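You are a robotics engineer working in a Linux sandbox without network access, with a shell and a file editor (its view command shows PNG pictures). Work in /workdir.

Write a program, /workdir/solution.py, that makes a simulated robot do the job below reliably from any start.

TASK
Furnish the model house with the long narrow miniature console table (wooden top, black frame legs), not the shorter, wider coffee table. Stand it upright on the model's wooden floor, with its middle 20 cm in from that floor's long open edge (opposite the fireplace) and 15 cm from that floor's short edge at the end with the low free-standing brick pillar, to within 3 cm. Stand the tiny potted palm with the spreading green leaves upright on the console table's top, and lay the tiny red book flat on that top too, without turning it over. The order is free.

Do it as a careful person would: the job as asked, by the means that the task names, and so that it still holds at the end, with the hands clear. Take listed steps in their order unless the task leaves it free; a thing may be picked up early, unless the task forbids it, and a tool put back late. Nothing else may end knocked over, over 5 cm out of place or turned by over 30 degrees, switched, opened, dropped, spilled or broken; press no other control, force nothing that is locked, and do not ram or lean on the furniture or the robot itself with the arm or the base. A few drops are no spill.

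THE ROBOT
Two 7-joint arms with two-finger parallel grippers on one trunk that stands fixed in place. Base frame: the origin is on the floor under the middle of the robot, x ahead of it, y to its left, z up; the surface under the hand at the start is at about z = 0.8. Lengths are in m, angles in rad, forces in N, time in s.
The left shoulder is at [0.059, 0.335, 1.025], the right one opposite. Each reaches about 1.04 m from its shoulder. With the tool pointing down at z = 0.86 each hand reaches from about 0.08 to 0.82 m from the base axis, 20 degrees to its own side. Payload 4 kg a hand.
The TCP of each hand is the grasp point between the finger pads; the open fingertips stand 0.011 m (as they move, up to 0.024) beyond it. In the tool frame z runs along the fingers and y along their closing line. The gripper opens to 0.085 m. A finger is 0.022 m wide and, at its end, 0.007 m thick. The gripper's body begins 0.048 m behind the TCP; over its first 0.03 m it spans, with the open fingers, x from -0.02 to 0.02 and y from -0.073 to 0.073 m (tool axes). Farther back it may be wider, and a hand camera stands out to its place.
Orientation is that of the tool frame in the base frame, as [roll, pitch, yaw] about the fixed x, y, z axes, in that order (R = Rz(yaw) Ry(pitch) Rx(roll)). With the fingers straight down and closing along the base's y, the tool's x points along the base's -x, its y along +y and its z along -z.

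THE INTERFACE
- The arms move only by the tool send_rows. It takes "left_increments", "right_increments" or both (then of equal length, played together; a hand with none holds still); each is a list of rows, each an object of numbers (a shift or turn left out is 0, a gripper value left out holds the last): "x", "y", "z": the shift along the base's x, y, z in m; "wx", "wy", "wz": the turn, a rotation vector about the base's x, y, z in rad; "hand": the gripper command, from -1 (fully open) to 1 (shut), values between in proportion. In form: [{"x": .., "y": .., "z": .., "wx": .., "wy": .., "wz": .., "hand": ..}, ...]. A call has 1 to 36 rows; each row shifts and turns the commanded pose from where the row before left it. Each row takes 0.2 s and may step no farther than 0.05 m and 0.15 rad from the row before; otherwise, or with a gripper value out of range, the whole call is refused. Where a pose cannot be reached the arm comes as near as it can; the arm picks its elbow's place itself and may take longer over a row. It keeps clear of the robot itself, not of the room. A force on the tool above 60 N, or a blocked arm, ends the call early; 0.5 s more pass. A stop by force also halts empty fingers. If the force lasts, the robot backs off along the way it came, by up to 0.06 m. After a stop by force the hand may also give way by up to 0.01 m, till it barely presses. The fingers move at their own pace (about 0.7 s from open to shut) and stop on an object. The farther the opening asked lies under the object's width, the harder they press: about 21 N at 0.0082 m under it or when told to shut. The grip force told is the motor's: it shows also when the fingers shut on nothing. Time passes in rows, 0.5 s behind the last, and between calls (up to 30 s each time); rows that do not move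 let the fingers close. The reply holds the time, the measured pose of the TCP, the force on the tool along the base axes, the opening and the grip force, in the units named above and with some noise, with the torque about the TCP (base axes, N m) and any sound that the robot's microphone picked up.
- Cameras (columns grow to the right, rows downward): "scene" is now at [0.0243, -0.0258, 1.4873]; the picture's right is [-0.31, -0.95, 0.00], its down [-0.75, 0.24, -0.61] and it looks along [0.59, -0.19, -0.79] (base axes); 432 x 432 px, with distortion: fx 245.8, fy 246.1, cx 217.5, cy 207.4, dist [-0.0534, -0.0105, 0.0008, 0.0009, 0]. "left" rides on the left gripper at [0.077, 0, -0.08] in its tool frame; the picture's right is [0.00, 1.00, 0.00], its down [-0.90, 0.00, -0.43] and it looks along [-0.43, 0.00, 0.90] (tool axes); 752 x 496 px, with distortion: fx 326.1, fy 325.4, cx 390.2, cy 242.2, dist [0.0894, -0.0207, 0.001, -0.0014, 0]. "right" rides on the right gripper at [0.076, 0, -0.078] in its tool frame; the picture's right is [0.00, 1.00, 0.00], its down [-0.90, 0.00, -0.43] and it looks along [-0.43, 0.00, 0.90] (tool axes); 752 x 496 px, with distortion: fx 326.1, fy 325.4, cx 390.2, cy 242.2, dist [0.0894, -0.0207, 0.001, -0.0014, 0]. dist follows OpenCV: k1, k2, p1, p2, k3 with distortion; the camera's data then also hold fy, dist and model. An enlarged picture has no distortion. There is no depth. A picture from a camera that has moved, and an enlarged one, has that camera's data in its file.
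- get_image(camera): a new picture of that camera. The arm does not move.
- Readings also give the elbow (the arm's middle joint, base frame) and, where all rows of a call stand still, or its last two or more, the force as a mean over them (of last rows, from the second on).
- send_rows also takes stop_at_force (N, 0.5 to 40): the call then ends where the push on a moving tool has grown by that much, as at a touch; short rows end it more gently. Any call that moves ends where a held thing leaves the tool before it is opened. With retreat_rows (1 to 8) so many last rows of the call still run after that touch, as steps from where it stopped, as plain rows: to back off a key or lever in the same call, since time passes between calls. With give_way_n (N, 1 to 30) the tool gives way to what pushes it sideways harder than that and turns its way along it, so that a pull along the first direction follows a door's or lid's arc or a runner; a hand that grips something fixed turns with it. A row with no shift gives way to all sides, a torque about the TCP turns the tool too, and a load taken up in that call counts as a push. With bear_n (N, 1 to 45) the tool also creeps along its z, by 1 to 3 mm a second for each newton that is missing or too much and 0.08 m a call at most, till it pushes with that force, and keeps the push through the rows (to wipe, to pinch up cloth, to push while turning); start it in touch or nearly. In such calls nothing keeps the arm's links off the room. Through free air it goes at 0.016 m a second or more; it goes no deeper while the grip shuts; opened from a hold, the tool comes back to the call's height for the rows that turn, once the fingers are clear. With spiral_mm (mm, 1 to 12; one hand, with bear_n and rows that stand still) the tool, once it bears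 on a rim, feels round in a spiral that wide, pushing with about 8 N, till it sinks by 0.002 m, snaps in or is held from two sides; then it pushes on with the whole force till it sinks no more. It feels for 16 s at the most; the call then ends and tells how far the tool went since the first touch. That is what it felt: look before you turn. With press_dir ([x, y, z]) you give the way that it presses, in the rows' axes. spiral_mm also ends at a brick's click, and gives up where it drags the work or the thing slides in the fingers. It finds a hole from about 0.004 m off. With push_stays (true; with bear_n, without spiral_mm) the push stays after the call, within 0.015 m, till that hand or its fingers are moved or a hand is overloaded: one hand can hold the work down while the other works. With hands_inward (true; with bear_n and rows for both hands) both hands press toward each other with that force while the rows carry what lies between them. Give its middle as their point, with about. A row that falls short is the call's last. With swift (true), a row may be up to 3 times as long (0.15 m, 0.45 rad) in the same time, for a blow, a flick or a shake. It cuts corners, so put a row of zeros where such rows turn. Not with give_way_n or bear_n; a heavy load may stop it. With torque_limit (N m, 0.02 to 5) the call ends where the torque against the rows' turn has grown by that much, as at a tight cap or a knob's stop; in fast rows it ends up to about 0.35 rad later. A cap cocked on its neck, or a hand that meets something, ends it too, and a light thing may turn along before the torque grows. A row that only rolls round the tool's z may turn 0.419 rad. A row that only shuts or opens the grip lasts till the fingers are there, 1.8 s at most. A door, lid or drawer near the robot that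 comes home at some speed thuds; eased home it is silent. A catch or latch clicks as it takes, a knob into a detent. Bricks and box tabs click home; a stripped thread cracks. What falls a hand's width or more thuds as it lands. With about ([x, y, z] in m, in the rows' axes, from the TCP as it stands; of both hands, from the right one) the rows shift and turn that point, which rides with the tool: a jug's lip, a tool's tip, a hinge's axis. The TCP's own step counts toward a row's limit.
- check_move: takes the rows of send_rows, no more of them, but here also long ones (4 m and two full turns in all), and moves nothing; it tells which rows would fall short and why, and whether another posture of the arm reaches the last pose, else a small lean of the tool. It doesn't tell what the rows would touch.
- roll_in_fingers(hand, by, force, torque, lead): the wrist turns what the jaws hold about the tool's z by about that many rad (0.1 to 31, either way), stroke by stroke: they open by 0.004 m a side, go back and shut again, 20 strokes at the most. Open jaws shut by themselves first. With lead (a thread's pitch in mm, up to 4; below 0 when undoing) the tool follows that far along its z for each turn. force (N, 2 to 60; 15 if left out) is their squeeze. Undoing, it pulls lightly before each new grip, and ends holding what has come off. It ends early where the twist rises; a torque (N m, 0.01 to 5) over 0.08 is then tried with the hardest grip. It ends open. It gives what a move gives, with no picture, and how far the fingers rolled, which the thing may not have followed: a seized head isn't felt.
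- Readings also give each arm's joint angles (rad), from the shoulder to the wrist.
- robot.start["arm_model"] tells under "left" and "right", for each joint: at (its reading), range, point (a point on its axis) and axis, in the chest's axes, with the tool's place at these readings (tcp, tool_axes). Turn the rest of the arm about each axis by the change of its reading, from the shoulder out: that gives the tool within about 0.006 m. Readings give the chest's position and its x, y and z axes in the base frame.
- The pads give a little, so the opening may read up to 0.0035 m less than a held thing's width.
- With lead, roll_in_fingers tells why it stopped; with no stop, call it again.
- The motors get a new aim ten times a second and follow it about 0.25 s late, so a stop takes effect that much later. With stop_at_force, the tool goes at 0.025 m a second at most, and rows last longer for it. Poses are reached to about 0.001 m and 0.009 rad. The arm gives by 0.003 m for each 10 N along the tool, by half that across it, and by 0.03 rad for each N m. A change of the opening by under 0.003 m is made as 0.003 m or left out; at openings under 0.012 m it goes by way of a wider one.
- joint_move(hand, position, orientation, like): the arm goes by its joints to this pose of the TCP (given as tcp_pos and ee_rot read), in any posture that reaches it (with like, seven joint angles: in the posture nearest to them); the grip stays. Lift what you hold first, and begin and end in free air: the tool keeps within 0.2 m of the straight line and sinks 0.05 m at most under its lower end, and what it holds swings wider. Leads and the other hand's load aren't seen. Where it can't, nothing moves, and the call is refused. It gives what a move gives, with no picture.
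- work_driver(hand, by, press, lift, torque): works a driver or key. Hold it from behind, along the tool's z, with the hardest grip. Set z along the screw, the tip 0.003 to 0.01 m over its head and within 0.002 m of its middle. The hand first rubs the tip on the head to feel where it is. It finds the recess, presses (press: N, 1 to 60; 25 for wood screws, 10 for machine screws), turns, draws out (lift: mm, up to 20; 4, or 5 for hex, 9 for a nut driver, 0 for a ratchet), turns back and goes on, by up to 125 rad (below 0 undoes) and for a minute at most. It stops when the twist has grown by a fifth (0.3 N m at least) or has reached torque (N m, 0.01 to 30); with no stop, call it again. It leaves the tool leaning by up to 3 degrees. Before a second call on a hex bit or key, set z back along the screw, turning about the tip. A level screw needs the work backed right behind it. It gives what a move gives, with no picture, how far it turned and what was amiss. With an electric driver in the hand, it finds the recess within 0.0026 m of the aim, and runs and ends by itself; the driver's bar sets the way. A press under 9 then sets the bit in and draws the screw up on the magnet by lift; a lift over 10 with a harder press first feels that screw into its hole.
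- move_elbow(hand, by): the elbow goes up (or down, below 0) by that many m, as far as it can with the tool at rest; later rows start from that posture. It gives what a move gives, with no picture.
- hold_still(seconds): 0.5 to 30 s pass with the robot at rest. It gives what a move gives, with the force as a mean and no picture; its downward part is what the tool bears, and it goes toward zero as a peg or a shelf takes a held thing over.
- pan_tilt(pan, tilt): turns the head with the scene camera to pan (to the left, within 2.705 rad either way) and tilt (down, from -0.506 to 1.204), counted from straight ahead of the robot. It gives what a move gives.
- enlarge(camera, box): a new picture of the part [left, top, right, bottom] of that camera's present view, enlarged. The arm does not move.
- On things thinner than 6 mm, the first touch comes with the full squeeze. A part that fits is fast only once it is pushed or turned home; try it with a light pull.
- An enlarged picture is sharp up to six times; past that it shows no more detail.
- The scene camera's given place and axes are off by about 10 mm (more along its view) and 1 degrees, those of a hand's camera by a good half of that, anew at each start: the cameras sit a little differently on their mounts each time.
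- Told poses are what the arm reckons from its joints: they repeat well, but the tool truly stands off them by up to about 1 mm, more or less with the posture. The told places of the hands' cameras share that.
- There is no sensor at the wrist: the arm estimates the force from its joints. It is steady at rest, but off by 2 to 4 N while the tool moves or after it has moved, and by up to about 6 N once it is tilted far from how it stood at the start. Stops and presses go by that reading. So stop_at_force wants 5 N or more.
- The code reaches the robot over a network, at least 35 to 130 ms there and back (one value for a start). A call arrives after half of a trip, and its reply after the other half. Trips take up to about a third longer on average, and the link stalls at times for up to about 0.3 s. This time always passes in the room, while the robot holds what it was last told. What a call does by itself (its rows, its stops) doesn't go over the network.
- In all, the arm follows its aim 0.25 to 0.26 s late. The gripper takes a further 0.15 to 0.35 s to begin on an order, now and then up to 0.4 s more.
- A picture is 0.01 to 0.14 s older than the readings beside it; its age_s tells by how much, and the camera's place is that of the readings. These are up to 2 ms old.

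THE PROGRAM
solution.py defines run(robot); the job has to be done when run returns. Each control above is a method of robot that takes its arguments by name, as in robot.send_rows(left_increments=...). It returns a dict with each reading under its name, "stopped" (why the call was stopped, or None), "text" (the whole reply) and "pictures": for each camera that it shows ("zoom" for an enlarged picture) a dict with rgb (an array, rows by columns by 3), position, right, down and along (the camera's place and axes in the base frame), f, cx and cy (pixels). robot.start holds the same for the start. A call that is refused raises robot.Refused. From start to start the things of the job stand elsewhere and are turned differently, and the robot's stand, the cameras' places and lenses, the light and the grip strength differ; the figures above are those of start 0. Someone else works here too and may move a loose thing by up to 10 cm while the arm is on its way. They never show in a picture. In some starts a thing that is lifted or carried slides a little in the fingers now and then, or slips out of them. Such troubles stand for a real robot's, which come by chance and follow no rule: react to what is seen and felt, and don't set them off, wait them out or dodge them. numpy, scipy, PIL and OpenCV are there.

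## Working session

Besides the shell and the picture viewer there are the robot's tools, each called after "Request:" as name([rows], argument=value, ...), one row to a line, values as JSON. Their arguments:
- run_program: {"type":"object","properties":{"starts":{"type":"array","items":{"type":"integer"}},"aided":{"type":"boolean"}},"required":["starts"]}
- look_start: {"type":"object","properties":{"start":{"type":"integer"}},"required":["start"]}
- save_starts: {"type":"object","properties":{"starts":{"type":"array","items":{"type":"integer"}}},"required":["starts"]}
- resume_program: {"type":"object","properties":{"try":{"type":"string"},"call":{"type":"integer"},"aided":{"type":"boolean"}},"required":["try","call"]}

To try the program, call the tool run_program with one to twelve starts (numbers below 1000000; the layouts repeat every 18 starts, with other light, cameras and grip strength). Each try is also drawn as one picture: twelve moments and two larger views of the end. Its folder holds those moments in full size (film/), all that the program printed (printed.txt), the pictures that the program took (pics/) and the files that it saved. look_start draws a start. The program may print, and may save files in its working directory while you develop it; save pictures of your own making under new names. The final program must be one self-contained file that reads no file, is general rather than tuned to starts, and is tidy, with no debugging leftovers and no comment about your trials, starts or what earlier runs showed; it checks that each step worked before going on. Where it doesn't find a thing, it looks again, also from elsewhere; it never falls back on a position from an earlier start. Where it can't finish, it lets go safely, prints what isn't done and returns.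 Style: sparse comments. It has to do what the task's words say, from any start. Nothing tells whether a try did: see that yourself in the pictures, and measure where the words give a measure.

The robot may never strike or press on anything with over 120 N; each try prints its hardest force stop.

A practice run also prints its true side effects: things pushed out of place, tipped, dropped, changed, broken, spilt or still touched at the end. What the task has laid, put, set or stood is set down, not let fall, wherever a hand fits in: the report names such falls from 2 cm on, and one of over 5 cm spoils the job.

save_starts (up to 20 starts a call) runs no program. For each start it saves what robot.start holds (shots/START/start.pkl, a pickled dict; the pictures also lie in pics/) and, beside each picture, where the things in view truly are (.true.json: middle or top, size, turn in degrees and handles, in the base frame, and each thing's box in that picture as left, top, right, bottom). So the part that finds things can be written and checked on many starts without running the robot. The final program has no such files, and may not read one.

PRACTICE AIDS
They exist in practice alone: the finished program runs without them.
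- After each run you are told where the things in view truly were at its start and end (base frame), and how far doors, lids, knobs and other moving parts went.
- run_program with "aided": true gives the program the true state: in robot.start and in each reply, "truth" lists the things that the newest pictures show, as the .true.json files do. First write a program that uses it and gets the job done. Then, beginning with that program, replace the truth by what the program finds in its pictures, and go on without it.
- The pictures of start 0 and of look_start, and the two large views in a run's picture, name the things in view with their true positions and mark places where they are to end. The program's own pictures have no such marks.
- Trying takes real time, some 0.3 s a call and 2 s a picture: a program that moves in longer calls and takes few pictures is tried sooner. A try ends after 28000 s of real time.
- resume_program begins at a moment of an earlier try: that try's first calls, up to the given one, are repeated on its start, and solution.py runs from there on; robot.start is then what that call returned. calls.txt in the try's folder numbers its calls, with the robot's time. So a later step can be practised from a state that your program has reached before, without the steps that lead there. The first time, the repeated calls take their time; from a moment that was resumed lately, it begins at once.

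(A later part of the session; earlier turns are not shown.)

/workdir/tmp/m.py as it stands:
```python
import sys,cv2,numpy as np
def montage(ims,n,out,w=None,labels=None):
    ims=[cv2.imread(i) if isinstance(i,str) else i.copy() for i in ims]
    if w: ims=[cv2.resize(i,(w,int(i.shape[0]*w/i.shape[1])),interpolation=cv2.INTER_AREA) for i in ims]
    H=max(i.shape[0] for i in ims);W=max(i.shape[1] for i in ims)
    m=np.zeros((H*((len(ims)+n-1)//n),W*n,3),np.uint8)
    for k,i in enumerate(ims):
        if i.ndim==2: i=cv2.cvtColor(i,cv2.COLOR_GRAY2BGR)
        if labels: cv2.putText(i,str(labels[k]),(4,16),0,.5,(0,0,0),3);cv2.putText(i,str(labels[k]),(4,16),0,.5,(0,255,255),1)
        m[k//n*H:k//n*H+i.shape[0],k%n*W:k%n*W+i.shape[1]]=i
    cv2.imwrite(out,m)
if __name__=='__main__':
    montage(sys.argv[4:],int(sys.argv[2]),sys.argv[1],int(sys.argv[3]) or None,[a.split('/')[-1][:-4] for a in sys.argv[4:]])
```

```bash
cd /workdir && cat src/d_plan.py src/e_arm.py
```

```text
def hand_boxes(opening):
    """Boxes round the gripper and its camera, as low and high corners in tool axes from the fingertips."""
    half = opening * 500
    # Millimetres: from and to above the tips, behind, ahead, to each side.
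    parts = np.array([(0, 6, 11.5, 11.5, half + 7), (6, 37, 11.5, 11.5, half + 14), (37, 50, 14.5, 14.5, half + 34),
                      (50, 62, 14.5, 14.5, half + 41), (62, 78, 20, 20, half + 50), (78, 104, 20, 20, 69),
                      (104, 150, 52, 40, 69), (104, 150, 0, 104, 14), (150, 210, 52, 40, 69), (150, 210, 0, 90, 46),
                      (210, 300, 52, 90, 69)]) / 1000
    start, end, behind, ahead, side = parts.T
    return np.stack([np.column_stack([-behind, -side, -end]), np.column_stack([ahead, side, -start])], 1)


def corners(box):
    return np.array(list(itertools.product(*box.T)))


def gaps(points, tcp, axes, opening):
    local = np.float32((points - tcp) @ axes - [0, 0, TCP_TO_TIPS]).T
    return np.min([np.maximum(low[:, None] - local, local - high[:, None]).max(0)
                   for low, high in np.float32(hand_boxes(opening))], 0)


def is_steep(axes):
    return -axes[2, 2] < np.cos(0.52)


class Room:
    """All that stands higher than a place and could meet a hand there, as columns of points."""

    def __init__(self, cloud, floor, place):
        self.floor, self.level = floor, place[2]
        distance = np.linalg.norm((cloud - place)[:, :2], axis=1)
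        order = [k for k in np.argsort(-cloud[:, 2]) if cloud[k, 2] > self.level + 0.003 and distance[k] < 0.36]
        cell = np.where(distance[order] < 0.06, 0.0015, 0.005)[:, None]
        tops = cloud[order][np.unique(np.round(cloud[order, :2] / cell) * cell, axis=0, return_index=True)[1]]
        columns = np.vstack([tops - drop * UP for drop in np.arange(0, 0.3, 0.01)])
        self.points = columns[columns[:, 2] > self.level + 0.003]

    def lean_price(self, tcp, axes):
        """A steep lean is for the clearing alone, with the wrist out of the house."""
        if not is_steep(axes):
            return 0
        askew = abs(wrap(np.arctan2(-axes[1, 2], -axes[0, 2]) - self.floor.yaw - WAY_OUT))
        away = abs(self.floor.inset(tcp) - CLEARING)
        allowed = -axes[2, 2] > 0.4 and askew < 0.6 and (away < [0.09, 0.07]).all()
        return 4 * askew + 40 * np.linalg.norm(away) if allowed else np.inf

    def rate(self, tcp, axes, opening):
        """Rates the hand's clearance at that pose; minus infinity where it does not fit or reach."""
        price = self.lean_price(tcp, axes)
        if price == np.inf or spare_reach(tcp + 0.03 * UP, axes) < 0:
            return -np.inf
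        twist = abs(tool_angles(axes, tcp)[0] - azimuth(tcp))
        if twist > 2.5:
            return -np.inf
        across = np.linalg.norm((self.points - tcp) @ axes[:, :2], axis=1)
        points = self.points[across < 0.13]
        millimetres = gaps(points, tcp, axes, opening) * 1000
        flat = points[:, 2] < self.level + 0.0055
        tall, low = (np.sort(np.r_[millimetres[part], 99, 99])[1] for part in (~flat, flat))
        if tall < -1:
            return -np.inf
        return min(tall, 4) * 2 + min(tall, 10) * 0.5 + np.clip(low, -3, 2) * 0.6 - 0.3 * twist - price


@dataclass
class Load:
    """A held thing as it is to be set down: its foot and its axes in the tool frame."""
    name: str
    size: np.ndarray
    foot: np.ndarray
    frame: np.ndarray
    opening: float

    def tool_pose(self, foot, yaw):
        axes = yawed(yaw) @ self.frame.T
        return foot - axes @ self.foot, axes

    def bodies(self, axes):
        """Corners of the thing's and the hand's boxes, from the thing's foot in base axes."""
        own = corners(self.size * np.array([[-0.5, -0.5, 0], [0.5, 0.5, 1]])) @ self.frame.T
        hand = [corners(box) + [0, 0, TCP_TO_TIPS] - self.foot for box in hand_boxes(self.opening - 0.007)]
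        return [body @ axes.T for body in [own] + hand]


@dataclass
class Grasp:
    """A pose of the tool on a thing, and that thing told from the side that is to come down."""
    tips: np.ndarray
    axes: np.ndarray
    width: float
    price: float
    rest: Thing
    turns_left: int
    over_ground: float = None
    opening: float = 0.04

    @property
    def tcp(self):
        return self.tips - TCP_TO_TIPS * self.axes[:, 2]

    def load(self, rest, tcp, axes):
        return Load(rest.name, rest.size, (rest.foot - tcp) @ axes, axes.T @ rest.axes, self.opening)


def grasps_from_above(thing):
    def grasp(turn, tilt, shift, height, width, lowest, price):
        axes = thing.axes @ tool_axes([turn, tilt, 0])
        middle = thing.at(yawed(turn) @ [shift, 0, height])
        if thing.name == PALM and not (thing.fallen and abs(np.sin(turn)) > 0.5):
            middle += axes[:, 1] * extent((thing.points - middle) @ axes[:, 1])[0]
        tips = middle + axes[:, 2] * (height - lowest - 0.011 * abs(np.sin(tilt))) / np.cos(tilt)
        return Grasp(tips, axes, width, price + 6 * abs(tilt), thing, int(thing.fallen),
                     None if thing.name == TABLE else lowest)

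    tilts, quarters = (0, 0.15, -0.15, 0.3), list(enumerate(np.arange(4) * np.pi / 2))
    if thing.name == TABLE:
        return [grasp(turn, tilt, shift, 0.034, thing.size[1], 0.021, 120 * abs(shift))
                for turn, tilt, shift in itertools.product((0, np.pi), tilts + (0.45,), np.arange(-3, 4) * 0.012)
                if not thing.fallen]
    if thing.on_edge:
        return []
    if thing.name == BOOK:
        return [grasp(turn, tilt, shift + np.clip(tilt / 40, -0.007, 0.007), 0.002, thing.size[1 - k % 2], 0,
                      k % 2 + 24 * abs(tilt) + 300 * abs(shift))
                for (k, turn), tilt in itertools.product(quarters, (0, 0.1, 0.2, -0.2, 0.35, -0.35, 0.5))
                for shift in np.arange(-2, 3) * (0.003 if abs(tilt) < 0.15 else 0.0015)]
    if thing.fallen:
        return [grasp(turn + skew, tilt, shift + 0.004 * np.cos(turn), 0.006, thing.size[1 - k % 2], 0.001,
                      4 * (k % 2) + 6 * abs(skew) + 300 * abs(shift))
                for (k, turn), skew, tilt, shift in itertools.product(quarters, (0, 0.25, -0.25), tilts,
                                                                      np.arange(-2, 3) * 0.004)]
    return [grasp(turn, tilt, shift, 0.014, extent(thing.points @ yawed(thing.yaw + turn)[:, 1])[1] + 0.0024, 0.002,
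                  1.5 * abs(np.sin(2 * turn)) + 0.7 * abs(np.cos(turn)) + 400 * abs(shift))
            for turn, tilt, shift in itertools.product(np.arange(24) * np.pi / 12, tilts, (0, 0.003, -0.003))]


def leg_grasps(table):
    """Grasps on a leg frame, closing along the table's length, so that leaning the tool rolls the table."""
    # Heading and tilt in the table's cross-section, the tips' place there, and quarter turns left afterwards.
    holds = [(0, -0.66, 0.010, 0.0083, 0), (np.pi, 0.91, 0.006, 0.010, 0), (0, -1.57, -0.005, 0.008, 1),
             (np.pi, 1.57, -0.005, 0.008, 1), (0, -2.23, 0, 0.017, 1), (np.pi, 2.48, 0, 0.017, 1),
             (0, -np.pi, 0, 0.018, 2)]
    length, width, height = table.size
    grasps = []
    for side, end, (heading, tilt, across, up, turns) in itertools.product((-1, 1), (-1, 1), holds):
        section = table.axes @ yawed(side * np.pi / 2)
        axes = section @ pitched(turns * np.pi / 2)
        size = np.array([height, length, width] if turns == 1 else [width, length, height])
        rest = Thing(TABLE, table.at(height / 2 * UP) - size[2] / 2 * axes[:, 2], axes, size)
        tips = table.foot + section @ [across, end * (length - BAR) / 2, up]
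        grasps.append(Grasp(tips, section @ tool_axes([heading, tilt, 0]), BAR, 0, rest, turns))
    return [grasp for grasp in grasps if grasp.rest.axes[2, 2] < 0.9 or not is_steep(grasp.axes)]


def turning_grasps(thing):
    """Grasps with the wrist leaning so far that leaning it the other way turns a fallen thing over."""
    if thing.name == TABLE:
        return leg_grasps(thing)
    if thing.name == PALM:
        rest = Thing(PALM, thing.at([-0.011, 0, 0.004]), thing.axes @ pitched(1.36), SIZE[PALM])
        return [Grasp(thing.at([-0.0036, 0, 0.0085]), thing.axes @ tool_axes([np.pi, 0.79, 0]), 0.021, 0, rest, 0, 0.0007)]
    if thing.on_edge:
        return [Grasp(thing.foot + axes @ [shift, 0, thing.size[2] - 0.0065], axes @ tool_axes([0, 0, 0]), thing.size[1],
                      300 * abs(shift), replace(thing, axes=axes @ pitched(TOPPLE)), 0)
                for axes in (thing.axes, thing.axes @ yawed(np.pi)) for shift in (0, 0.005, -0.005)]
    # The book is let go on end and well past upright, so that it tips onto its back.
    return [Grasp(thing.foot + axes @ [-0.002, 0, 0.0097], axes @ tool_axes([np.pi, 1.08, 0]), thing.size[1], 0,
                  Thing(BOOK, thing.foot + axes @ [-0.0122, 0, 0.0037], axes @ pitched(1.87), np.full(3, 0.02)), 0, 0)
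            for axes in (thing.axes, thing.axes @ yawed(np.pi))]


def plan_grasp(thing, cloud, floor):
    room = Room(cloud, floor, thing.place)
    # Under a fingertip even a veneer is too much for the thin book, so every edge near it counts.
    edges = cloud[thing.contains(cloud, 0.03) & ~thing.contains(cloud, 0.006), :2]
    edges = np.insert(edges, 2, thing.foot[2] + 0.0015, -1)
    options = grasps_from_above(thing) + (turning_grasps(thing) if thing.fallen else [])
    best = (-np.inf, None)
    for grasp, (slack, extra) in itertools.product(options, ((0.01, 0), (0.006, 1))):
        opening = max(grasp.width, 0.007) + slack
        rating = room.rate(grasp.tcp, grasp.axes, opening) - grasp.price - extra - 25 * grasp.turns_left
        if thing.name == BOOK and rating > best[0]:
            rating -= min(np.sum(gaps(edges, grasp.tcp, grasp.axes, opening) < 0.001) / 8, 7)
        if rating > best[0]:
            best = rating, replace(grasp, opening=opening)
    if best[1] is None:
        raise Setback(f"no room to take the {thing.name}")
    return best[1]


def plan_placing(load, options, cloud, floor, sequels=()):
    """Picks among (foot, yaw, price) the one with the most room, also for one of the holds that are to follow."""
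    room = Room(cloud, floor, np.mean([foot for foot, _, _ in options], 0))
    margin, best = 0.012 if load.name == TABLE else 0.004, (-np.inf, None)
    for foot, yaw, price in options:
        if room.lean_price(*load.tool_pose(foot, yaw)) == np.inf:
            continue
        if sequels:
            price -= max(-25, *(room.rate(*hold.tool_pose(foot, yaw), hold.opening) for hold in sequels))
        rating = room.rate(*load.tool_pose(foot, yaw), load.opening) - price if 15 - price > best[0] else -np.inf
        if rating > best[0] and Thing(load.name, foot, yawed(yaw), load.size).contains(room.points, margin).sum() < 3:
            best = rating, (foot, yaw)
    if best[1] is None:
        raise Setback(f"no room to set the {load.name} down")
    return best[1]


def plan_carry(load, start, end, cloud, ground_at):
    """Waypoints that keep the load low: round things rather than over them, turning where there is room."""
    feet = [tcp + tool_axes(angles) @ load.foot for tcp, angles in (start, end)]
    detour = 0.18 if any(is_steep(tool_axes(angles)) for _, angles in (start, end)) else 0.08
    grid = Grid(feet, 0.004, detour + 0.12)
    cells = np.insert(grid.cells(), 2, 0, -1)
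    ground = ground_at(cells)
    heights = ground.astype(np.float32)
    index = grid.index(cloud)
    inside = ((index >= 0) & (index < grid.shape)).all(1)
    np.maximum.at(heights, tuple(index[inside].T), cloud[inside, 2])
    between = (abs(cells - np.mean(feet, 0))[..., :2] < abs(feet[1] - feet[0])[:2] / 2 + detour).all(-1)

    def lowest(angles):
        """Least height of the foot over each cell, and the price of a step there."""
        axes, level = tool_axes(angles), np.full(grid.shape, -np.inf)
        for body in load.bodies(axes):
            outline = cv2.convexHull(np.int32(np.round(body[:, 1::-1] / grid.cell)))
            radius = int(abs(outline).max()) + 2
            kernel = cv2.fillConvexPoly(np.zeros((2 * radius + 1,) * 2, np.uint8), outline + radius, 1)
            kernel = cv2.dilate(kernel, np.ones((3, 3), np.uint8))
            level = np.maximum(level, cv2.dilate(heights, kernel) - body[:, 2].min() + HEADROOM[load.name])
        tight = ndimage.maximum_filter(level, 5) - level > 0.01
        usable = between & (spare_reach(cells + level[..., None] * UP - axes @ load.foot, axes) > 0)
        return level, 1 + ((level - ground) / 0.02) ** 2 + 0.7 * tight + 1000 * ~usable

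    numbers = np.arange(heights.size).reshape(grid.shape)
    links = [(numbers[:, :-1], numbers[:, 1:], 1), (numbers[:-1], numbers[1:], 1),
             (numbers[:-1, :-1], numbers[1:, 1:], 1.41), (numbers[:-1, 1:], numbers[1:, :-1], 1.41)]
    a, b, length = np.hstack([(p.ravel(), q.ravel(), np.full(p.size, d)) for p, q, d in links])
    a, b = a.astype(int), b.astype(int)
    turn = np.linspace(start[1], end[1], 2 + int(abs(end[1] - start[1]).sum() / 0.25))
    stages = [lowest(angles) for angles in turn]
    searches = [csgraph.dijkstra(sparse.coo_matrix((length * (price.flat[a] + price.flat[b]) / 2, (a, b)),
                                                   shape=(heights.size,) * 2),
                                 directed=False, indices=numbers[tuple(grid.index(foot))], return_predecessors=True)
                for foot, (_, price) in zip(feet, (stages[0], stages[-1]))]
    turning_level, turning_price = np.max(stages, 0).reshape(2, -1)
    turning = np.argmin(searches[0][0] + searches[1][0] + 5 * len(turn) * turning_price)
    legs = []
    for foot, (_, angles), (level, _), (_, before) in zip(feet, (start, end), (stages[0], stages[-1]), searches):
        path = [turning]
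        while before[path[-1]] >= 0:
            path.append(before[path[-1]])
        levels = level.flat[path]
        levels[0] = turning_level[turning]
        places = cells.reshape(-1, 3)[path] + ndimage.maximum_filter(levels, 9)[:, None] * UP
        places = np.vstack([places[::3], np.r_[foot[:2], places[-1, 2]]])
        legs.append([(place, angles) for place in places])
    turning = [(np.maximum(legs[0][0][0], legs[1][0][0]), angles) for angles in turn[1:-1]]
    return [(place - tool_axes(angles) @ load.foot, angles) for place, angles in legs[0][::-1] + turning + legs[1]]


class Arm:
    """The left arm with its gripper and camera."""

    def __init__(self, robot):
        self.robot, self.reading = robot, robot.start
        self.lens = robot.start["pictures"]["left"]
        self.mount, self.asked = np.zeros(6), FULL_OPENING

    @property
    def tcp(self):
        return np.array(self.reading["left_tcp_pos"])

    @property
    def axes(self):
        return Rotation.from_euler("xyz", self.reading["left_ee_rot"]).as_matrix()

    @property
    def angles(self):
        return tool_angles(self.axes, self.tcp)

    @property
    def width(self):
        return self.reading["left_width"]

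    def send(self, side, poses, **options):
        """Plays the poses, one a row, and lets the arm settle. Tells why it stopped early, if it did."""
        here = self.reading[side + "_tcp_pos"], Rotation.from_euler("xyz", self.reading[side + "_ee_rot"]).as_matrix()
        rows = [dict(zip(("x", "y", "z", "wx", "wy", "wz"),
                         np.r_[b[0] - a[0], Rotation.from_matrix(b[1] @ a[1].T).as_rotvec()].tolist()))
                for a, b in zip([here] + poses, poses + poses[-1:])]
        rows.append({"x": 0.0})
        for first in range(0, len(rows), 36):
            self.reading = self.robot.send_rows(**{side + "_increments": rows[first:first + 36]}, **options)
            if self.reading["stopped"]:
                return self.reading["stopped"]
        return None

    def play(self, waypoints, step, **options):
        poses, last = [], np.r_[self.tcp, self.angles]
        for position, angles in waypoints:
            goal = np.r_[position, angles]
            count = max(np.linalg.norm(goal[:3] - last[:3]) / step, np.abs(goal[3:] - last[3:]).sum() / 0.13, 1)
            poses += [(p[:3], tool_axes(p[3:])) for p in np.linspace(last, goal, int(np.ceil(count)) + 1)[1:]]
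            last = goal
        return self.send("left", poses, **options)

    def follow(self, waypoints, step=0.04, **options):
        stopped = self.play(waypoints, step, **options)
        if stopped or np.linalg.norm(self.tcp - waypoints[-1][0]) > 0.006:
            raise Setback(f"the hand did not get there: {stopped or 'out of reach'}")

    def touch_down(self, expected, beyond):
        """Creeps down to a little beyond the expected height; true if something held the hand up."""
        bottom = np.r_[self.tcp[:2], expected - beyond], self.angles
        for _ in range(4):
            before = self.tcp[2]
            if not self.play([bottom], 0.001, stop_at_force=5):
                return False
            if self.tcp[2] < expected + 0.0025 or self.tcp[2] > before - 0.001:
                break
        return True

    def holding(self):
        return self.reading["left_gripper_force"] > 6 and self.width > self.asked + 0.0008

    def set_opening(self, opening):
        command = float(np.clip(1 - 2 * opening / FULL_OPENING, -1, 1))
        self.reading = self.robot.send_rows(left_increments=[{"hand": command}])
        self.asked = opening

    def look(self, target=None, span=None, over_fingers=True):
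        """Enlarges a span around the target, or else all that the open fingers leave free."""
        f, cx, cy = (self.lens[k] for k in ("f", "cx", "cy"))
        rows, columns = self.lens["rgb"].shape[:2]
        lowest = cy + 0.18 * f if over_fingers else rows
        u, v, half = cx, 0, lowest / 2 * columns / rows
        if target is not None:
            x, y, z = (target - self.tcp) @ self.axes - CAMERA
            depth = 0.903 * z - 0.43 * x
            u, v = cx + f * y / depth, cy - f * (0.903 * x + 0.43 * z) / depth
            half = min(half, f * span / 2 / depth)
        tall = half * rows / columns
        u, v = np.clip(u, half, columns - half), np.clip(v, tall, lowest - tall)
        reply = self.robot.enlarge(camera="left", box=[round(k) for k in (u - half, v - tall, u + half, v + tall)])
        return View(reply["pictures"]["zoom"], self.mount)

    def get_ready(self):
        """Folds the right arm up out of the way and gives the left one a posture with room in every joint."""
        shoulder = SHOULDER * [1, -1, 1]
        position = np.array(self.reading["right_tcp_pos"])
        bearing = np.arctan2(*(position - shoulder)[1::-1])
        start = Rotation.from_euler("xyz", self.reading["right_ee_rot"]).as_matrix()
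        poses, last = [], np.r_[position, bearing, 0]

        def axes(turn, pitch):
            return Rotation.from_euler("ZY", [turn, -pitch]).as_matrix() @ yawed(-bearing) @ start

        for turn, pitch, wrist in ((bearing, 0.9, [0.3, 0, 0.5]), (-0.3, 1.2, [0.18, 0, 0.55])):
            goal = np.r_[shoulder + yawed(turn) @ wrist + WRIST_TO_TCP * axes(turn, pitch)[:, 2], turn, pitch]
            poses += [(p[:3], axes(*p[3:])) for p in np.linspace(last, goal, 19)[1:]]
            last = goal
        self.send("right", poses)
        self.reading = self.robot.joint_move(
            hand="left", position=[0.5, 0.15, 1.08], like=[0.3, 0.45, 0, 1.45, 0, 1.25, 0],
            orientation=Rotation.from_matrix(tool_axes([0, 0.25, 0])).as_euler("xyz").tolist())
```

```bash
cd /workdir && cat src/f_job.py src/z_dev.py; cat build.sh; cat tmp/ev.py; cat tmp/ev2.py; cat tmp/off1.py | head -40; cat tmp/mk.py
```

```text
class Job:
    def __init__(self, robot):
        self.arm = Arm(robot)
        self.bench, self.tint, self.floor = BENCH_GUESS, None, None
        self.mapped = np.empty((0, 3))
        self.last_seen = {}
        self.table = self.load = None
        self.undone = [TABLE, BOOK, PALM]
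        self.tries_left = dict.fromkeys(self.undone, TRIES)
        self.setbacks = 0

    @property
    def cloud(self):
        return np.vstack([self.mapped, self.floor.walls()])

    def column(self, tcp, angles):
        """Waypoints straight up to the travel height, drawn in toward the shoulder where reach runs out."""
        heights = np.arange(self.bench + TRAVEL_HEIGHT, tcp[2] + 0.01, -0.035)[::-1]
        return [within_reach(np.r_[tcp[:2], z], angles) for z in heights]

    def rise(self):
        waypoints = self.column(self.arm.tcp, self.arm.angles)
        if waypoints:
            self.arm.follow(waypoints)
        if self.arm.width < FULL_OPENING - 0.005:
            self.arm.set_opening(FULL_OPENING)

    def views_from(self, stations, target=None, span=None):
        self.rise()
        views = []
        for x, y, heading, tilt in stations:
            angles = np.array([heading, tilt, 0])
            self.arm.follow([within_reach([x, y, self.bench + CAMERA_HEIGHT] - tool_axes(angles) @ CAMERA, angles)])
            views.append(self.arm.look(target, span))
        return views

    def take_in(self, scan):
        """Puts a scan into the map and names the things of the job that it shows."""
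        high = scan.points[:, 2] > self.bench + 0.03
        fresh = np.vstack([scan.points[~high]] + clusters(scan.points[high], 0.008))
        # Nothing on the open floor is this tall; such points are plank lines taken for one another.
        over_floor = (abs(self.floor.inset(fresh) - [0.205, 0.11]) < [0.1, 0.105]).all(1)
        fresh, old = fresh[~over_floor | (fresh[:, 2] < self.bench + 0.085)], self.mapped
        confirmed = spatial.cKDTree(fresh).query(old, distance_upper_bound=0.012)[0] < 1
        self.mapped = np.vstack([old[~scan.covers(old) | (confirmed & (old[:, 2] > self.bench + 0.075))], fresh])
        things = (find_upright_table(scan, self.floor) or find_tipped_table(scan, self.floor),
                  find_flat_book(scan) or find_standing_book(scan, self.floor), find_palm(scan, self.floor))
        things = {thing.name: thing for thing in things if thing}
        self.last_seen.update({name: thing.place for name, thing in things.items()})
        return things

    def survey(self):
        """Looks over the bench and the house; the first time, this also calibrates the camera."""
        views = self.views_from(SURVEY)
        if self.floor:
            return self.take_in(Scan(views, self.bench, self.tint))
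        self.arm.mount, features = calibrate(views)
        self.tint = np.median([view.chroma()[::8, ::8] for view in views[:6]], (0, 1, 2))
        self.bench = np.percentile(features[:, 2], 15)
        scan = Scan(views, self.bench, self.tint)
        levels = scan.points[abs(scan.points[:, 2] - self.bench) < 0.005, 2]
        self.bench = max(np.arange(levels.min(), levels.max(), 0.0002), key=lambda z: (abs(levels - z) < 0.0008).sum())
        self.floor = find_floor(scan, self.bench)
        if not self.floor:
            raise Setback("the floor's corner by the low pillar was not seen")
        return self.take_in(scan)

    def scan(self, point, span=0.32, twist=0.0):
        """Four views of a point that keep the hand off the chimney; after each setback from other places."""
        twist = wrap(twist + 0.55 * self.setbacks, np.pi / 2)
        inset = self.floor.inset(point)
        over = self.floor.spot(np.minimum(inset, [0.23, 0.2])) if (inset > 0.12).all() else point
        distance, bearing = np.linalg.norm((over - SHOULDER)[:2]), azimuth(over)
        tilt = 0.2 + 1.8 * max(distance - 0.69, 0)
        heading = bearing + (1.4 if distance < 0.47 or over[1] > 0.28 else 0)
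        offsets = np.array([[-1, -1, 0], [1, -1, 0], [1, 1, 0], [-1, 1, 0]]) * [0.04, 0.045, 0] @ yawed(twist).T
        places = over + (offsets - [CAMERA_HEIGHT * np.tan(tilt - 0.17), 0, 0]) @ yawed(heading).T
        views = self.views_from([(x, y, heading, tilt) for x, y, _ in places], point + 0.015 * UP, span)
        return self.take_in(Scan(views, self.bench, self.tint))

    def searches(self, name):
        """Ever wider looks for a thing, yielding what each one shows."""
        middle = self.last_seen.get(name, np.array([0.55, 0.1, self.bench]))
        yield self.scan(middle, 0.5, 0.6)
        yield self.survey()
        places = [np.array([x, y, self.bench]) for x in (0.38, 0.55, 0.72) for y in np.arange(-0.25, 0.36, 0.2)]
        for place in sorted(places, key=lambda p: np.linalg.norm(p - middle)):
            if np.linalg.norm((place - SHOULDER)[:2]) < 0.8:
                yield self.scan(place, 0.5)

    def locate(self, name):
        """A fresh, centred look at the thing and at what stands round it."""
        searches = self.searches(name)
        for _ in range(4):
            point = self.last_seen.get(name)
            thing = None if point is None else self.scan(point).get(name)
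            if thing and np.linalg.norm((thing.place - point)[:2]) < 0.03:
                return thing
            if not thing and not any(name in things for things in searches):
                self.tries_left[name] -= TRIES // 2
                break
        raise Setback(f"the {name} was not found")

    def squeeze(self, width):
        """Shuts the fingers just enough for a firm hold."""
        arm = self.arm
        for under in (0.0035, 0.0067, 0.0099):
            arm.set_opening(max(width - under, 0))
            if (arm.holding() and arm.width > arm.asked + 0.0018) or width - under < 0.015:
                break
        return arm.holding()

    def belonging_to(self, thing, points):
        if thing.name != TABLE:
            return thing.contains(points, 0.008 if thing.on_edge else 0.003 if thing.name == BOOK else 0.004)
        x, _, z = thing.local(points).T
        return thing.contains(points, 0.007) & ((z > 0.025) | ((abs(x) > 0.053) & (z > -0.005)))

    def take(self, thing):
        arm, name = self.arm, thing.name
        cloud = self.cloud
        grasp = plan_grasp(thing, cloud[~self.belonging_to(thing, cloud)], self.floor)
        tcp, back, left = grasp.tcp, -grasp.axes[:, 2], -grasp.axes[:, 1]
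        angles = tool_angles(grasp.axes, tcp)
        hover = within_reach(tcp + 0.03 * back + 0.015 * UP, angles)
        arm.set_opening(grasp.opening)
        arm.follow(self.column(*hover)[::-1] + [hover], 0.03)
        target, span = thing.at(thing.size[2] * UP), 0.07
        if name == TABLE:
            target, span = target + 0.035 * grasp.axes[:, 0] * (not thing.fallen), 0.2 if thing.fallen else 0.16
        view = arm.look(target, span, over_fingers=False)
        view.sort_colours(self.tint)
        offset = offset_in_close_up(view, thing, left)
        if offset is None:
            raise Setback(f"the {name} is no longer where it was seen")
        if thing.on_edge and not title_shows(view, thing.at(thing.size[2] / 2 * UP)):
            grasp.rest.axes = grasp.rest.axes @ pitched(-2 * TOPPLE)
        shift = offset * left
        above = tcp + shift + (0 if grasp.over_ground is None else 0.004) * UP
        arm.follow([(above + 0.028 * back, angles), (above, angles)], 0.006, stop_at_force=8)
        if grasp.over_ground is not None:
            if arm.touch_down(tcp[2] - grasp.over_ground, 0.0035):
                shift[2] = arm.tcp[2] + grasp.over_ground - tcp[2]
            arm.follow([(tcp + shift, angles)])
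        self.load = grasp.load(grasp.rest, arm.tcp - shift, arm.axes)
        if not self.squeeze(grasp.width):
            low = thing.foot[2] < self.floor.ground_at(thing.foot) + 0.01
            if name == BOOK and low and not thing.on_edge and not is_steep(grasp.axes):
                self.slide_clear(thing)
            raise Setback(f"the fingers missed the {name}")
        gone = self.belonging_to(thing, self.mapped)
        if name == TABLE and not thing.fallen:
            gone |= self.belonging_to(thing, self.mapped - 0.017 * UP)
        self.mapped = self.mapped[~gone]
        return grasp

    def slide_clear(self, book):
        """The fingertips have ridden up on the book: draws it toward barer ground."""
        arm, cloud = self.arm, self.cloud
        edges = spatial.cKDTree(cloud[~book.contains(cloud, 0.006), :2])
        room = Room(cloud[~book.contains(cloud, 0.003)], self.floor, book.foot + 0.003 * UP)
        shifts = [0.016 * yawed(angle)[:, 0] for angle in np.arange(16) * np.pi / 8]
        shifts = [shift for shift in shifts if room.rate(arm.tcp + shift, arm.axes, arm.width) > 2]
        shift = max(shifts, key=lambda s: edges.query((book.foot + s)[:2], 8)[0][-1], default=np.zeros(3))
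        arm.follow([(arm.tcp + shift, arm.angles), (arm.tcp + shift + 0.012 * UP, arm.angles)], 0.004)

    def carry(self, tcp, angles):
        """Brings the load to just over its place."""
        arm, load = self.arm, self.load
        over = tcp + HEADROOM[load.name] * UP
        for _ in range(3):
            way = plan_carry(load, (arm.tcp, arm.angles), (tcp, angles), self.cloud, self.floor.ground_at)
            stopped = arm.play(way + [(over, angles)], 0.018)
            foot = arm.tcp + arm.axes @ load.foot
            self.last_seen[load.name] = np.r_[foot[:2], self.floor.ground_at(foot)]
            if not arm.holding():
                raise Setback(f"the {load.name} slipped out")
            if not stopped:
                break
        if np.linalg.norm(arm.tcp - over) > 0.005:
            raise Setback(f"the {load.name} could not be brought to its place")

    def set_down(self, options, sequels=()):
        tcp, axes = self.load.tool_pose(*plan_placing(self.load, options, self.cloud, self.floor, sequels))
        self.carry(tcp, tool_angles(axes, tcp))
        if not self.arm.touch_down(tcp[2], 0.008):
            raise Setback(f"nothing bears the {self.load.name}")
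        self.let_go()

    def let_go(self):
        arm, load, self.load = self.arm, self.load, None
        arm.set_opening(load.opening)
        arm.follow([(arm.tcp - 0.03 * arm.axes[:, 2], arm.angles)], 0.006)

    def places_for(self, name):
        """Where the thing may go, as foot, yaw and price."""
        if name == TABLE:
            return [(self.floor.spot(GOAL + shift), self.floor.yaw + k * np.pi / 2, 4 * (k % 2) + 400 * np.hypot(*shift))
                    for shift in itertools.product((0, -0.008, 0.008), repeat=2) for k in range(4)]
        along = self.table.axes[:, 0] * np.sign(self.table.axes[:, 0] @ (self.table.foot - SHOULDER))
        best = -0.034 if name == BOOK else 0.005
        # The palm's yaw is free, so the fingers get to close across the top.
        closing = self.load.frame[1]
        yaw = self.table.yaw + (np.arctan2(closing[0], closing[1]) if name == PALM else 0)
        return [(self.table.at(SIZE[TABLE][2] * UP) + shift * along, yaw + k * np.pi / 2,
                 60 * abs(shift - best) + 2 * (k % 2)) for shift in np.arange(-0.045, 0.046, 0.005) for k in range(4)]

    def clearing(self):
        """Places on the open floor before the table's place that bear the whole load."""
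        options = []
        for shift, turn in itertools.product(np.mgrid[-4:5, -1:5].reshape(2, -1).T * 0.02, np.arange(24) * np.pi / 12):
            if CLEARING[1] + shift[1] - abs(yawed(WAY_OUT + turn)[1]) @ self.load.size / 2 > 0.02:
                options.append((self.floor.spot(CLEARING + shift), self.floor.yaw + WAY_OUT + turn, 20 * np.hypot(*shift)))
        return options

    def handle(self, thing):
        """Puts the thing in its place; a fallen one is turned in the clearing, or laid there ready for that."""
        grasp = self.take(thing)
        if not thing.fallen:
            self.set_down(self.places_for(thing.name))
            return
        sequels = [turning.load(grasp.rest, turning.tcp, turning.axes) for turning in turning_grasps(thing)
                   if turning.turns_left == grasp.turns_left - 1]
        self.set_down(self.clearing(), sequels)

    def inspect(self):
        """Looks at the table's place and notes what is left to do."""
        goal = self.floor.spot(GOAL)
        things = self.scan(goal, 0.3)
        self.table = table = things.get(TABLE)
        self.undone = []
        if not table or table.axes[2, 2] < 0.985 or abs(table.axes[2, 0]) > 0.02 or np.linalg.norm(table.foot - goal) > 0.018:
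            self.undone.append(TABLE)
        for name in (BOOK, PALM):
            thing = things.get(name)
            if not table or not thing or thing.fallen or (
                    abs(table.local(thing.foot) - SIZE[TABLE][2] * UP) > [0.054, 0.008, 0.003]).any():
                self.undone.append(name)

    def recover(self):
        """Sets down whatever is still held, in the clearing or else right below, and draws the hand up."""
        arm = self.arm
        if self.load and arm.holding():
            try:
                self.set_down(self.clearing())
            except Setback:
                if self.load and arm.holding():
                    arm.touch_down(self.bench - (arm.axes @ self.load.foot)[2], 0.003)
        if self.load:
            self.let_go()
        self.rise()

    def step(self):
        """Checks the work so far and takes on the next thing; false when there is nothing more to try."""
        self.recover()
        if not self.floor:
            self.survey()
        self.inspect()
        due = [TABLE] if TABLE in self.undone else self.undone
        for name in due:
            if self.tries_left[name] > 0:
                self.tries_left[name] -= 1
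                self.handle(self.locate(name))
                return True
        return False


def run(robot):
    job = Job(robot)
    with contextlib.suppress(robot.Refused):
        job.arm.get_ready()
    while job.setbacks < 2 * TRIES:
        try:
            if not job.step():
                break
        except (Setback, robot.Refused) as setback:
            job.setbacks += 1
            print("Setback:", setback)
    with contextlib.suppress(Setback, robot.Refused):
        job.recover()
    print("Not done: " + ", ".join(job.undone) if job.undone else "Done.")


# ---- development harness ----
import pickle, time, traceback
_run = run
import sys, types
sys.modules['t'] = _m = types.ModuleType('t')
for _k, _c in list(globals().items()):
    if isinstance(_c, type) and _c.__module__ == __name__: _c.__module__ = 't'; setattr(_m, _k, _c)
def run(robot):
    out = open('dev.txt', 'w'); truth = {}; keep = []; n = [0]
    KEY = {TABLE: 'miniature console table', PALM: 'miniature potted palm', BOOK: 'miniature book'}
    def log(*a):
        print('#%d' % n[0], *[np.round(x, 4).tolist() if isinstance(x, np.ndarray) else x for x in a], file=out, flush=True)
    def note(x):
        for t in x.get('truth') or []:
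            if t['name'] == 'miniature book' and any(abs(t['centre'][0] - a - dx) < .003 and abs(t['centre'][1] - b - dy) < .003 for a, b in ((.664, .137), (.67, .164)) for dx in (0, -.05) for dy in (0, .05, .1)): continue
            truth[t['name']] = t
    def tr(name):
        t = truth.get(KEY[name]); return t and (t['centre'], t['yaw'], t['tilt'])
    class W:
        start = robot.start; Refused = robot.Refused
        def __getattr__(s, k):
            def f(**kw):
                x = getattr(robot, k)(**kw); n[0] += 1; note(x)
                if n[0] > 600: raise SystemError('too long')
                if x.get('stopped'): log('   stop:', x['stopped'][:75], x.get('left_tcp_pos'), x.get('left_width'), x.get('left_gripper_force'))
                return x
            return f
    note(robot.start)
    if 'left' not in robot.start.get('pictures', {}): robot.start['pictures'] = robot.get_image(camera='left')['pictures']
    if robot.start['t'] > 20: Arm.get_ready = lambda s: None
    def hook(cls, name, after):
        old = getattr(cls, name) if cls else globals()[name]
        def new(*a, **k):
            t = time.time()
            try: r = old(*a, **k)
            except Setback as e:
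                if name in ('take', 'set_down', 'locate', 'inspect', 'survey'): log('SETBACK in', name, e)
                raise
            after(r, *a); return r
        setattr(cls, name, new) if cls else globals().__setitem__(name, new)
    def took(r, job, scan):
        log('scan', len(scan.views), *[(k[-5:] + '!' * int(t.fallen), t.place.round(4).tolist(), round(np.degrees(t.yaw)), round(np.degrees(np.arccos(min(t.axes[2, 2], 1)))), tr(k) or '') for k, t in r.items()])
        pickle.dump((scan, dict(truth), job.bench, job.floor, job.arm.mount), open('scan%03d.pkl' % n[0], 'wb'))
    hook(Job, 'take_in', took)
    hook(Job, 'survey', lambda r, j: log('survey', round(j.bench, 4), j.floor.spot(GOAL), j.arm.mount * 1e3))
    hook(Job, 'inspect', lambda r, j: log('undone', j.undone))
    hook(None, 'plan_grasp', lambda g, t, c, f: log('grasp', t.name, g.tcp, tool_angles(g.axes, g.tcp), round(g.width, 4), round(g.opening, 4), 'left', g.turns_left, 'rate %.1f' % Room(c, f, t.place).rate(g.tcp, g.axes, g.opening)))
    hook(None, 'offset_in_close_up', lambda r, *a: log('offset', r))
    def held(tag):
        def f(r, j, *a):
            name = j.load.name; v = j.arm.look(j.arm.tcp + j.arm.axes[:, 2] * .014, .12 if name == TABLE else .05, False) if 'truth' in robot.start else None
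            log(tag, name, j.arm.tcp, j.arm.angles, j.arm.width, j.arm.reading['left_gripper_force'], tr(name))
            keep.append((tag, name, v, j.arm.tcp, j.arm.axes, tr(name))); pickle.dump(keep, open('held.pkl', 'wb'))
        return f
    hook(Job, 'take', held('picked')); hook(Job, 'carry', held('carried'))
    def way(r, load, *a):
        p = np.array([w[0] + tool_axes(w[1]) @ load.foot for w in r]); log('way', len(p), 'len %.2f' % np.linalg.norm(np.diff(p, axis=0), axis=1).sum(), 'z', ((p[::3, 2] - .8) * 1e3).round().astype(int))
        pickle.dump((load, a[0], a[1], a[2], p), open('way%03d.pkl' % n[0], 'wb'))
    hook(None, 'plan_carry', way)
    hook(None, 'plan_placing', lambda r, *a: log('place', r[0], round(r[1], 2)))
    hook(Arm, 'touch_down', lambda r, arm, e, b: log('touch', r, 'off %.1f' % ((arm.tcp[2] - e) * 1e3)))
    try: _run(W())
    except Exception: log(traceback.format_exc()); print('CRASH', traceback.format_exc()[-300:])
cd /workdir; cat src/[a-f]_*.py > solution.py; [ "$1" = final ] || cat src/z_dev.py >> solution.py; python3 -c "import ast;ast.parse(open('solution.py').read())"
from off1 import *
miss=[];err={0:[],1:[]};false=[];t0=time.time()
for p,t,seen,nv,onfloor in pickle.load(open('index.pkl','rb')):
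    if len(sys.argv)<2 and not (seen>=3 and t['tilt']<5): continue
    scan,truth,bench,floor,mount=ld(p); u=find_upright_table(scan,floor); tag=p[-21:-4].replace('/scan',':')
    if u is None:
        if seen>=3 and t['tilt']<5: miss.append((tag,onfloor,nv,p))
        continue
    e=(u.foot-t['centre']+.0185*UP)@yawed(np.radians(t['yaw']+90)); ey=np.degrees(wrap(u.yaw-np.radians(t['yaw']+90),np.pi))
    if t['tilt']>5 or np.linalg.norm(e)>.015: false.append((tag,seen,t['tilt'],(e*1e3).round().tolist()))
    else: err[onfloor].append(np.r_[e*1e3,ey])
for k in err: print('floor' if k else 'bench',len(err[k]),np.percentile(np.abs(err[k]),[50,95,100],axis=0).round(1).tolist())
print('missed',[m[:3] for m in miss]); print('false',false,'%.0fs'%(time.time()-t0)); pickle.dump(miss,open('miss.pkl','wb'))
from off1 import *
import t as T
rows=[]
I=pickle.load(open('index.pkl','rb')); part=int(sys.argv[1])
for p,t,seen,nv,onfloor in I[part::2]:
    scan,truth,bench,floor,mount=ld(p); T.DEBUG.clear(); t0=time.time(); find_upright_table(scan,floor); dt=time.time()-t0
    C=[]
    for sc,cl,ins,ar,wood,u in T.DEBUG:
        e=(u.foot-t['centre']+.0185*UP)@yawed(np.radians(t['yaw']+90)); ey=np.degrees(wrap(u.yaw-np.radians(t['yaw']+90),np.pi))
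        C.append((sc,cl,ins,ar,wood,*(e*1e3),ey))
    rows.append((p[-21:-4].replace('/scan',':'),t['tilt'],seen,nv,onfloor,dt,np.array(C).reshape(-1,9)))
pickle.dump(rows,open(f'rows{part}.pkl','wb'))
from t import *
import t as T, re, os
KEY = {TABLE: 'miniature console table', PALM: 'miniature potted palm', BOOK: 'miniature book'}
def ld(p):
    scan,truth,bench,floor,mount=pickle.load(open(p,'rb'))
    for v in scan.views: v.sort_colours(scan.tint)
    return scan,truth,bench,floor,mount
if __name__=='__main__':
  for run in sys.argv[1:]:
    fs=sorted(glob.glob(f'/workdir/runs/{run}/scan*.pkl'),key=lambda s:int(re.findall(r'scan(\d+)',s)[0]))
    for p in fs[:16]:
        scan,truth,bench,floor,mount=ld(p)
        if floor is None: floor=find_floor(scan,bench)
        t0=time.time()
        up=find_upright_table(scan,floor); tip=None if up else find_tipped_table(scan,floor)
        t1=time.time()
        things=[x for x in (up or tip,find_flat_book(scan) or find_standing_book(scan,floor),find_palm(scan,floor)) if x]
        s=''
        for x in things:
            tr=truth.get(KEY[x.name]); c=x.at([0,0,x.size[2]/2])
            s+=' %s%s %s'%(x.name[-5:],'!'*int(x.fallen),((c-tr['centre'])*1e3).round(0).astype(int).tolist() if tr else c.round(3).tolist())+(' t%d'%tr['tilt'] if tr and tr['tilt']>3 else '')
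        print(run[-3:],os.path.basename(p)[4:-4],len(scan.views),'%.1fs'%(t1-t0),s,flush=True)
from off1 import *
import collections
# light-weight index of all scans: where the table truly is and whether all of it is in view
out=[]
for p in sorted(glob.glob('/workdir/runs/01[2-8]*/scan*.pkl')+glob.glob('/workdir/runs/02[2-9]*/scan*.pkl')):
    k=int(re.findall(r'scan(\d+)',p)[0])
    if k>(200 if '/01' in p else 620): continue
    scan,truth,bench,floor,mount=pickle.load(open(p,'rb')); t=truth.get(KEY[TABLE])
    if floor is None or not t: continue
    c=np.array(t['centre']); d=yawed(np.radians(t['yaw']))[:,1]*.061
    seen=sum(v.shows(np.array([c+d,c-d])+.018*UP,3).all() for v in scan.views)
    out.append((p,t,int(seen),len(scan.views),bool(c[2]>.826)))
pickle.dump(out,open('index.pkl','wb')); print(len(out),collections.Counter((o[2]>=3,o[4],o[1]['tilt']<5) for o in out))
```

```bash
cd /workdir && grep -n "def find_upright_table" -A32 runs/026_start115/solution.py; cat tmp/t.py; cat tmp/sub.py; ls tmp | head -80; ls runs | tail -25; du -sh runs
```

```text
407:def find_upright_table(scan, floor):
408-    """The long narrow outline of a wooden top, at its height over the bench or over the floor."""
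409-    size, found = SIZE[TABLE], []
410-    for ground in floor.corner[2] - np.array([FLOOR_THICKNESS, 0]):
411-        level = scan.points[abs(scan.points[:, 2] - ground - size[2]) < 0.003]
412-        if len(level) < 100:
413-            continue
414-        grid = Grid(level, 0.002, 0.03)
415-
416-        def outline(yaw):
417-            local = grid.kernel_cells(0.075, yaw)
418-            distance = outline_distance(local, size)
419-            rim, around = abs(distance + 0.0005) < 0.001, abs(distance - 0.007) < 0.002
420-            ends = rim & (abs(local[..., 0]) > size[0] / 2 - 0.002)
421-            return [0.8 * rim / rim.sum() + 0.2 * ends / ends.sum() - 0.7 * around / around.sum()]
422-
423-        score, place, yaw = grid.best_match([grid.marks(level)], outline, np.radians(np.arange(0, 180, 2)))
424-        table = Thing(TABLE, np.r_[place, ground], yawed(yaw), size)
425-        if score > 0.68 and scan.share(WOOD, table.top(0.7)).mean() > 0.5:
426-            own = level[table.contains(level, 0.004)]
427-            yaw = min(yaw + np.arange(-0.05, 0.05, 0.003), key=lambda a: extent(own @ yawed(a)[:, 1], 2)[1])
428-            middle = yawed(yaw) @ extent(own @ yawed(yaw))[0]
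429-            found.append((score, Thing(TABLE, np.r_[middle[:2], np.median(own[:, 2]) - size[2]], yawed(yaw), size)))
430-    return max(found, key=lambda f: f[0])[1] if found else None
431-
432-
433-def table_wires():
434-    """Points along the rim of the top and along the bars of the frame, and which of them are on bars."""
435-    x, y, z = SIZE[TABLE] * [0.5, 0.5, 1] - [0.001, 0.0007, 0.0003]
436-    under, wires = z - 0.004, []
437-    for side in (-1, 1):
438-        leg = [[side * x, y, under], [side * x, y, 0.001], [side * x, -y, 0.001], [side * x, -y, under]]
439-        wires += [np.linspace(a, b, 8) for a, b in zip(leg, leg[1:])]
import sys,pickle,glob,time
sys.path.insert(0,'/workdir/tmp')
from m import montage
import scipy.sparse.csgraph
for f in sorted(glob.glob('/workdir/src/[a-f]_*.py')): exec(compile(open(f).read(),f,'exec'))
def load(n):
    log,T=pickle.load(open(sorted(glob.glob(f'/workdir/runs/*_start{n}/log.pkl'))[-1],'rb'))
    G={}
    for t,p,_ in log: G.setdefault(t,[]).append(View(p,np.zeros(6)))
    return G,T
def draw(P,bench=.8,x=(.25,.85),y=(-.3,.5),s=1000,top=.1):
    im=np.zeros((int((x[1]-x[0])*s),int((y[1]-y[0])*s),3),np.uint8)
    P=P[np.argsort(P[:,2])]
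    r=((x[1]-P[:,0])*s).astype(int);c=((y[1]-P[:,1])*s).astype(int);k=(r>=0)&(c>=0)&(r<im.shape[0]-1)&(c<im.shape[1]-1)
    v=np.sqrt(np.clip((P[k,2]-bench)/top,0,1))
    col=cv2.applyColorMap((v*255).astype(np.uint8)[:,None],cv2.COLORMAP_JET)[:,0]
    col[P[k,2]<bench+.0025]=(70,70,70)
    im[r[k],c[k]]=col
    return im
def sub(p,a,b):
    p='/workdir/src/'+{'a':'a_head','b':'b_vision','c':'c_find','d':'d_plan','e':'e_arm','f':'f_job','z':'z_dev'}[p]+'.py'
    s=open(p).read(); assert s.count(a)==1,(p,a,s.count(a)); open(p,'w').write(s.replace(a,b))
M.pkl
O.pkl
R0.pkl
R1.pkl
a.png
a.py
b.py
base.py
base2.py
c.py
cv_.py
d.py
d.sh
dbg.py
e.py
ev.py
ev2.py
ev3.py
hand_0.png
hand_1.png
hand_2.png
hv.py
index.pkl
l_a.png
l_b.png
m.py
miss.pkl
mk.py
mounts.pkl
off1.py
off2.py
rows0.pkl
rows1.pkl
scene_a.png
scene_b.png
src_v1
src_v2
sub.py
t.py
v.png
v.py
v2.png
v2.py
vis.py
w.py
018_start107
018_start108
018_start109
018_start110
018_start111
018_start112
018_start113
018_start114
019_start113
020_start113
021_start108
022_start108
023_start109
024_start109
025_start106
026_start115
026_start116
026_start117
026_start118
026_start119
026_start120
026_start121
026_start122
026_start123
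026_start124
11G	runs
```

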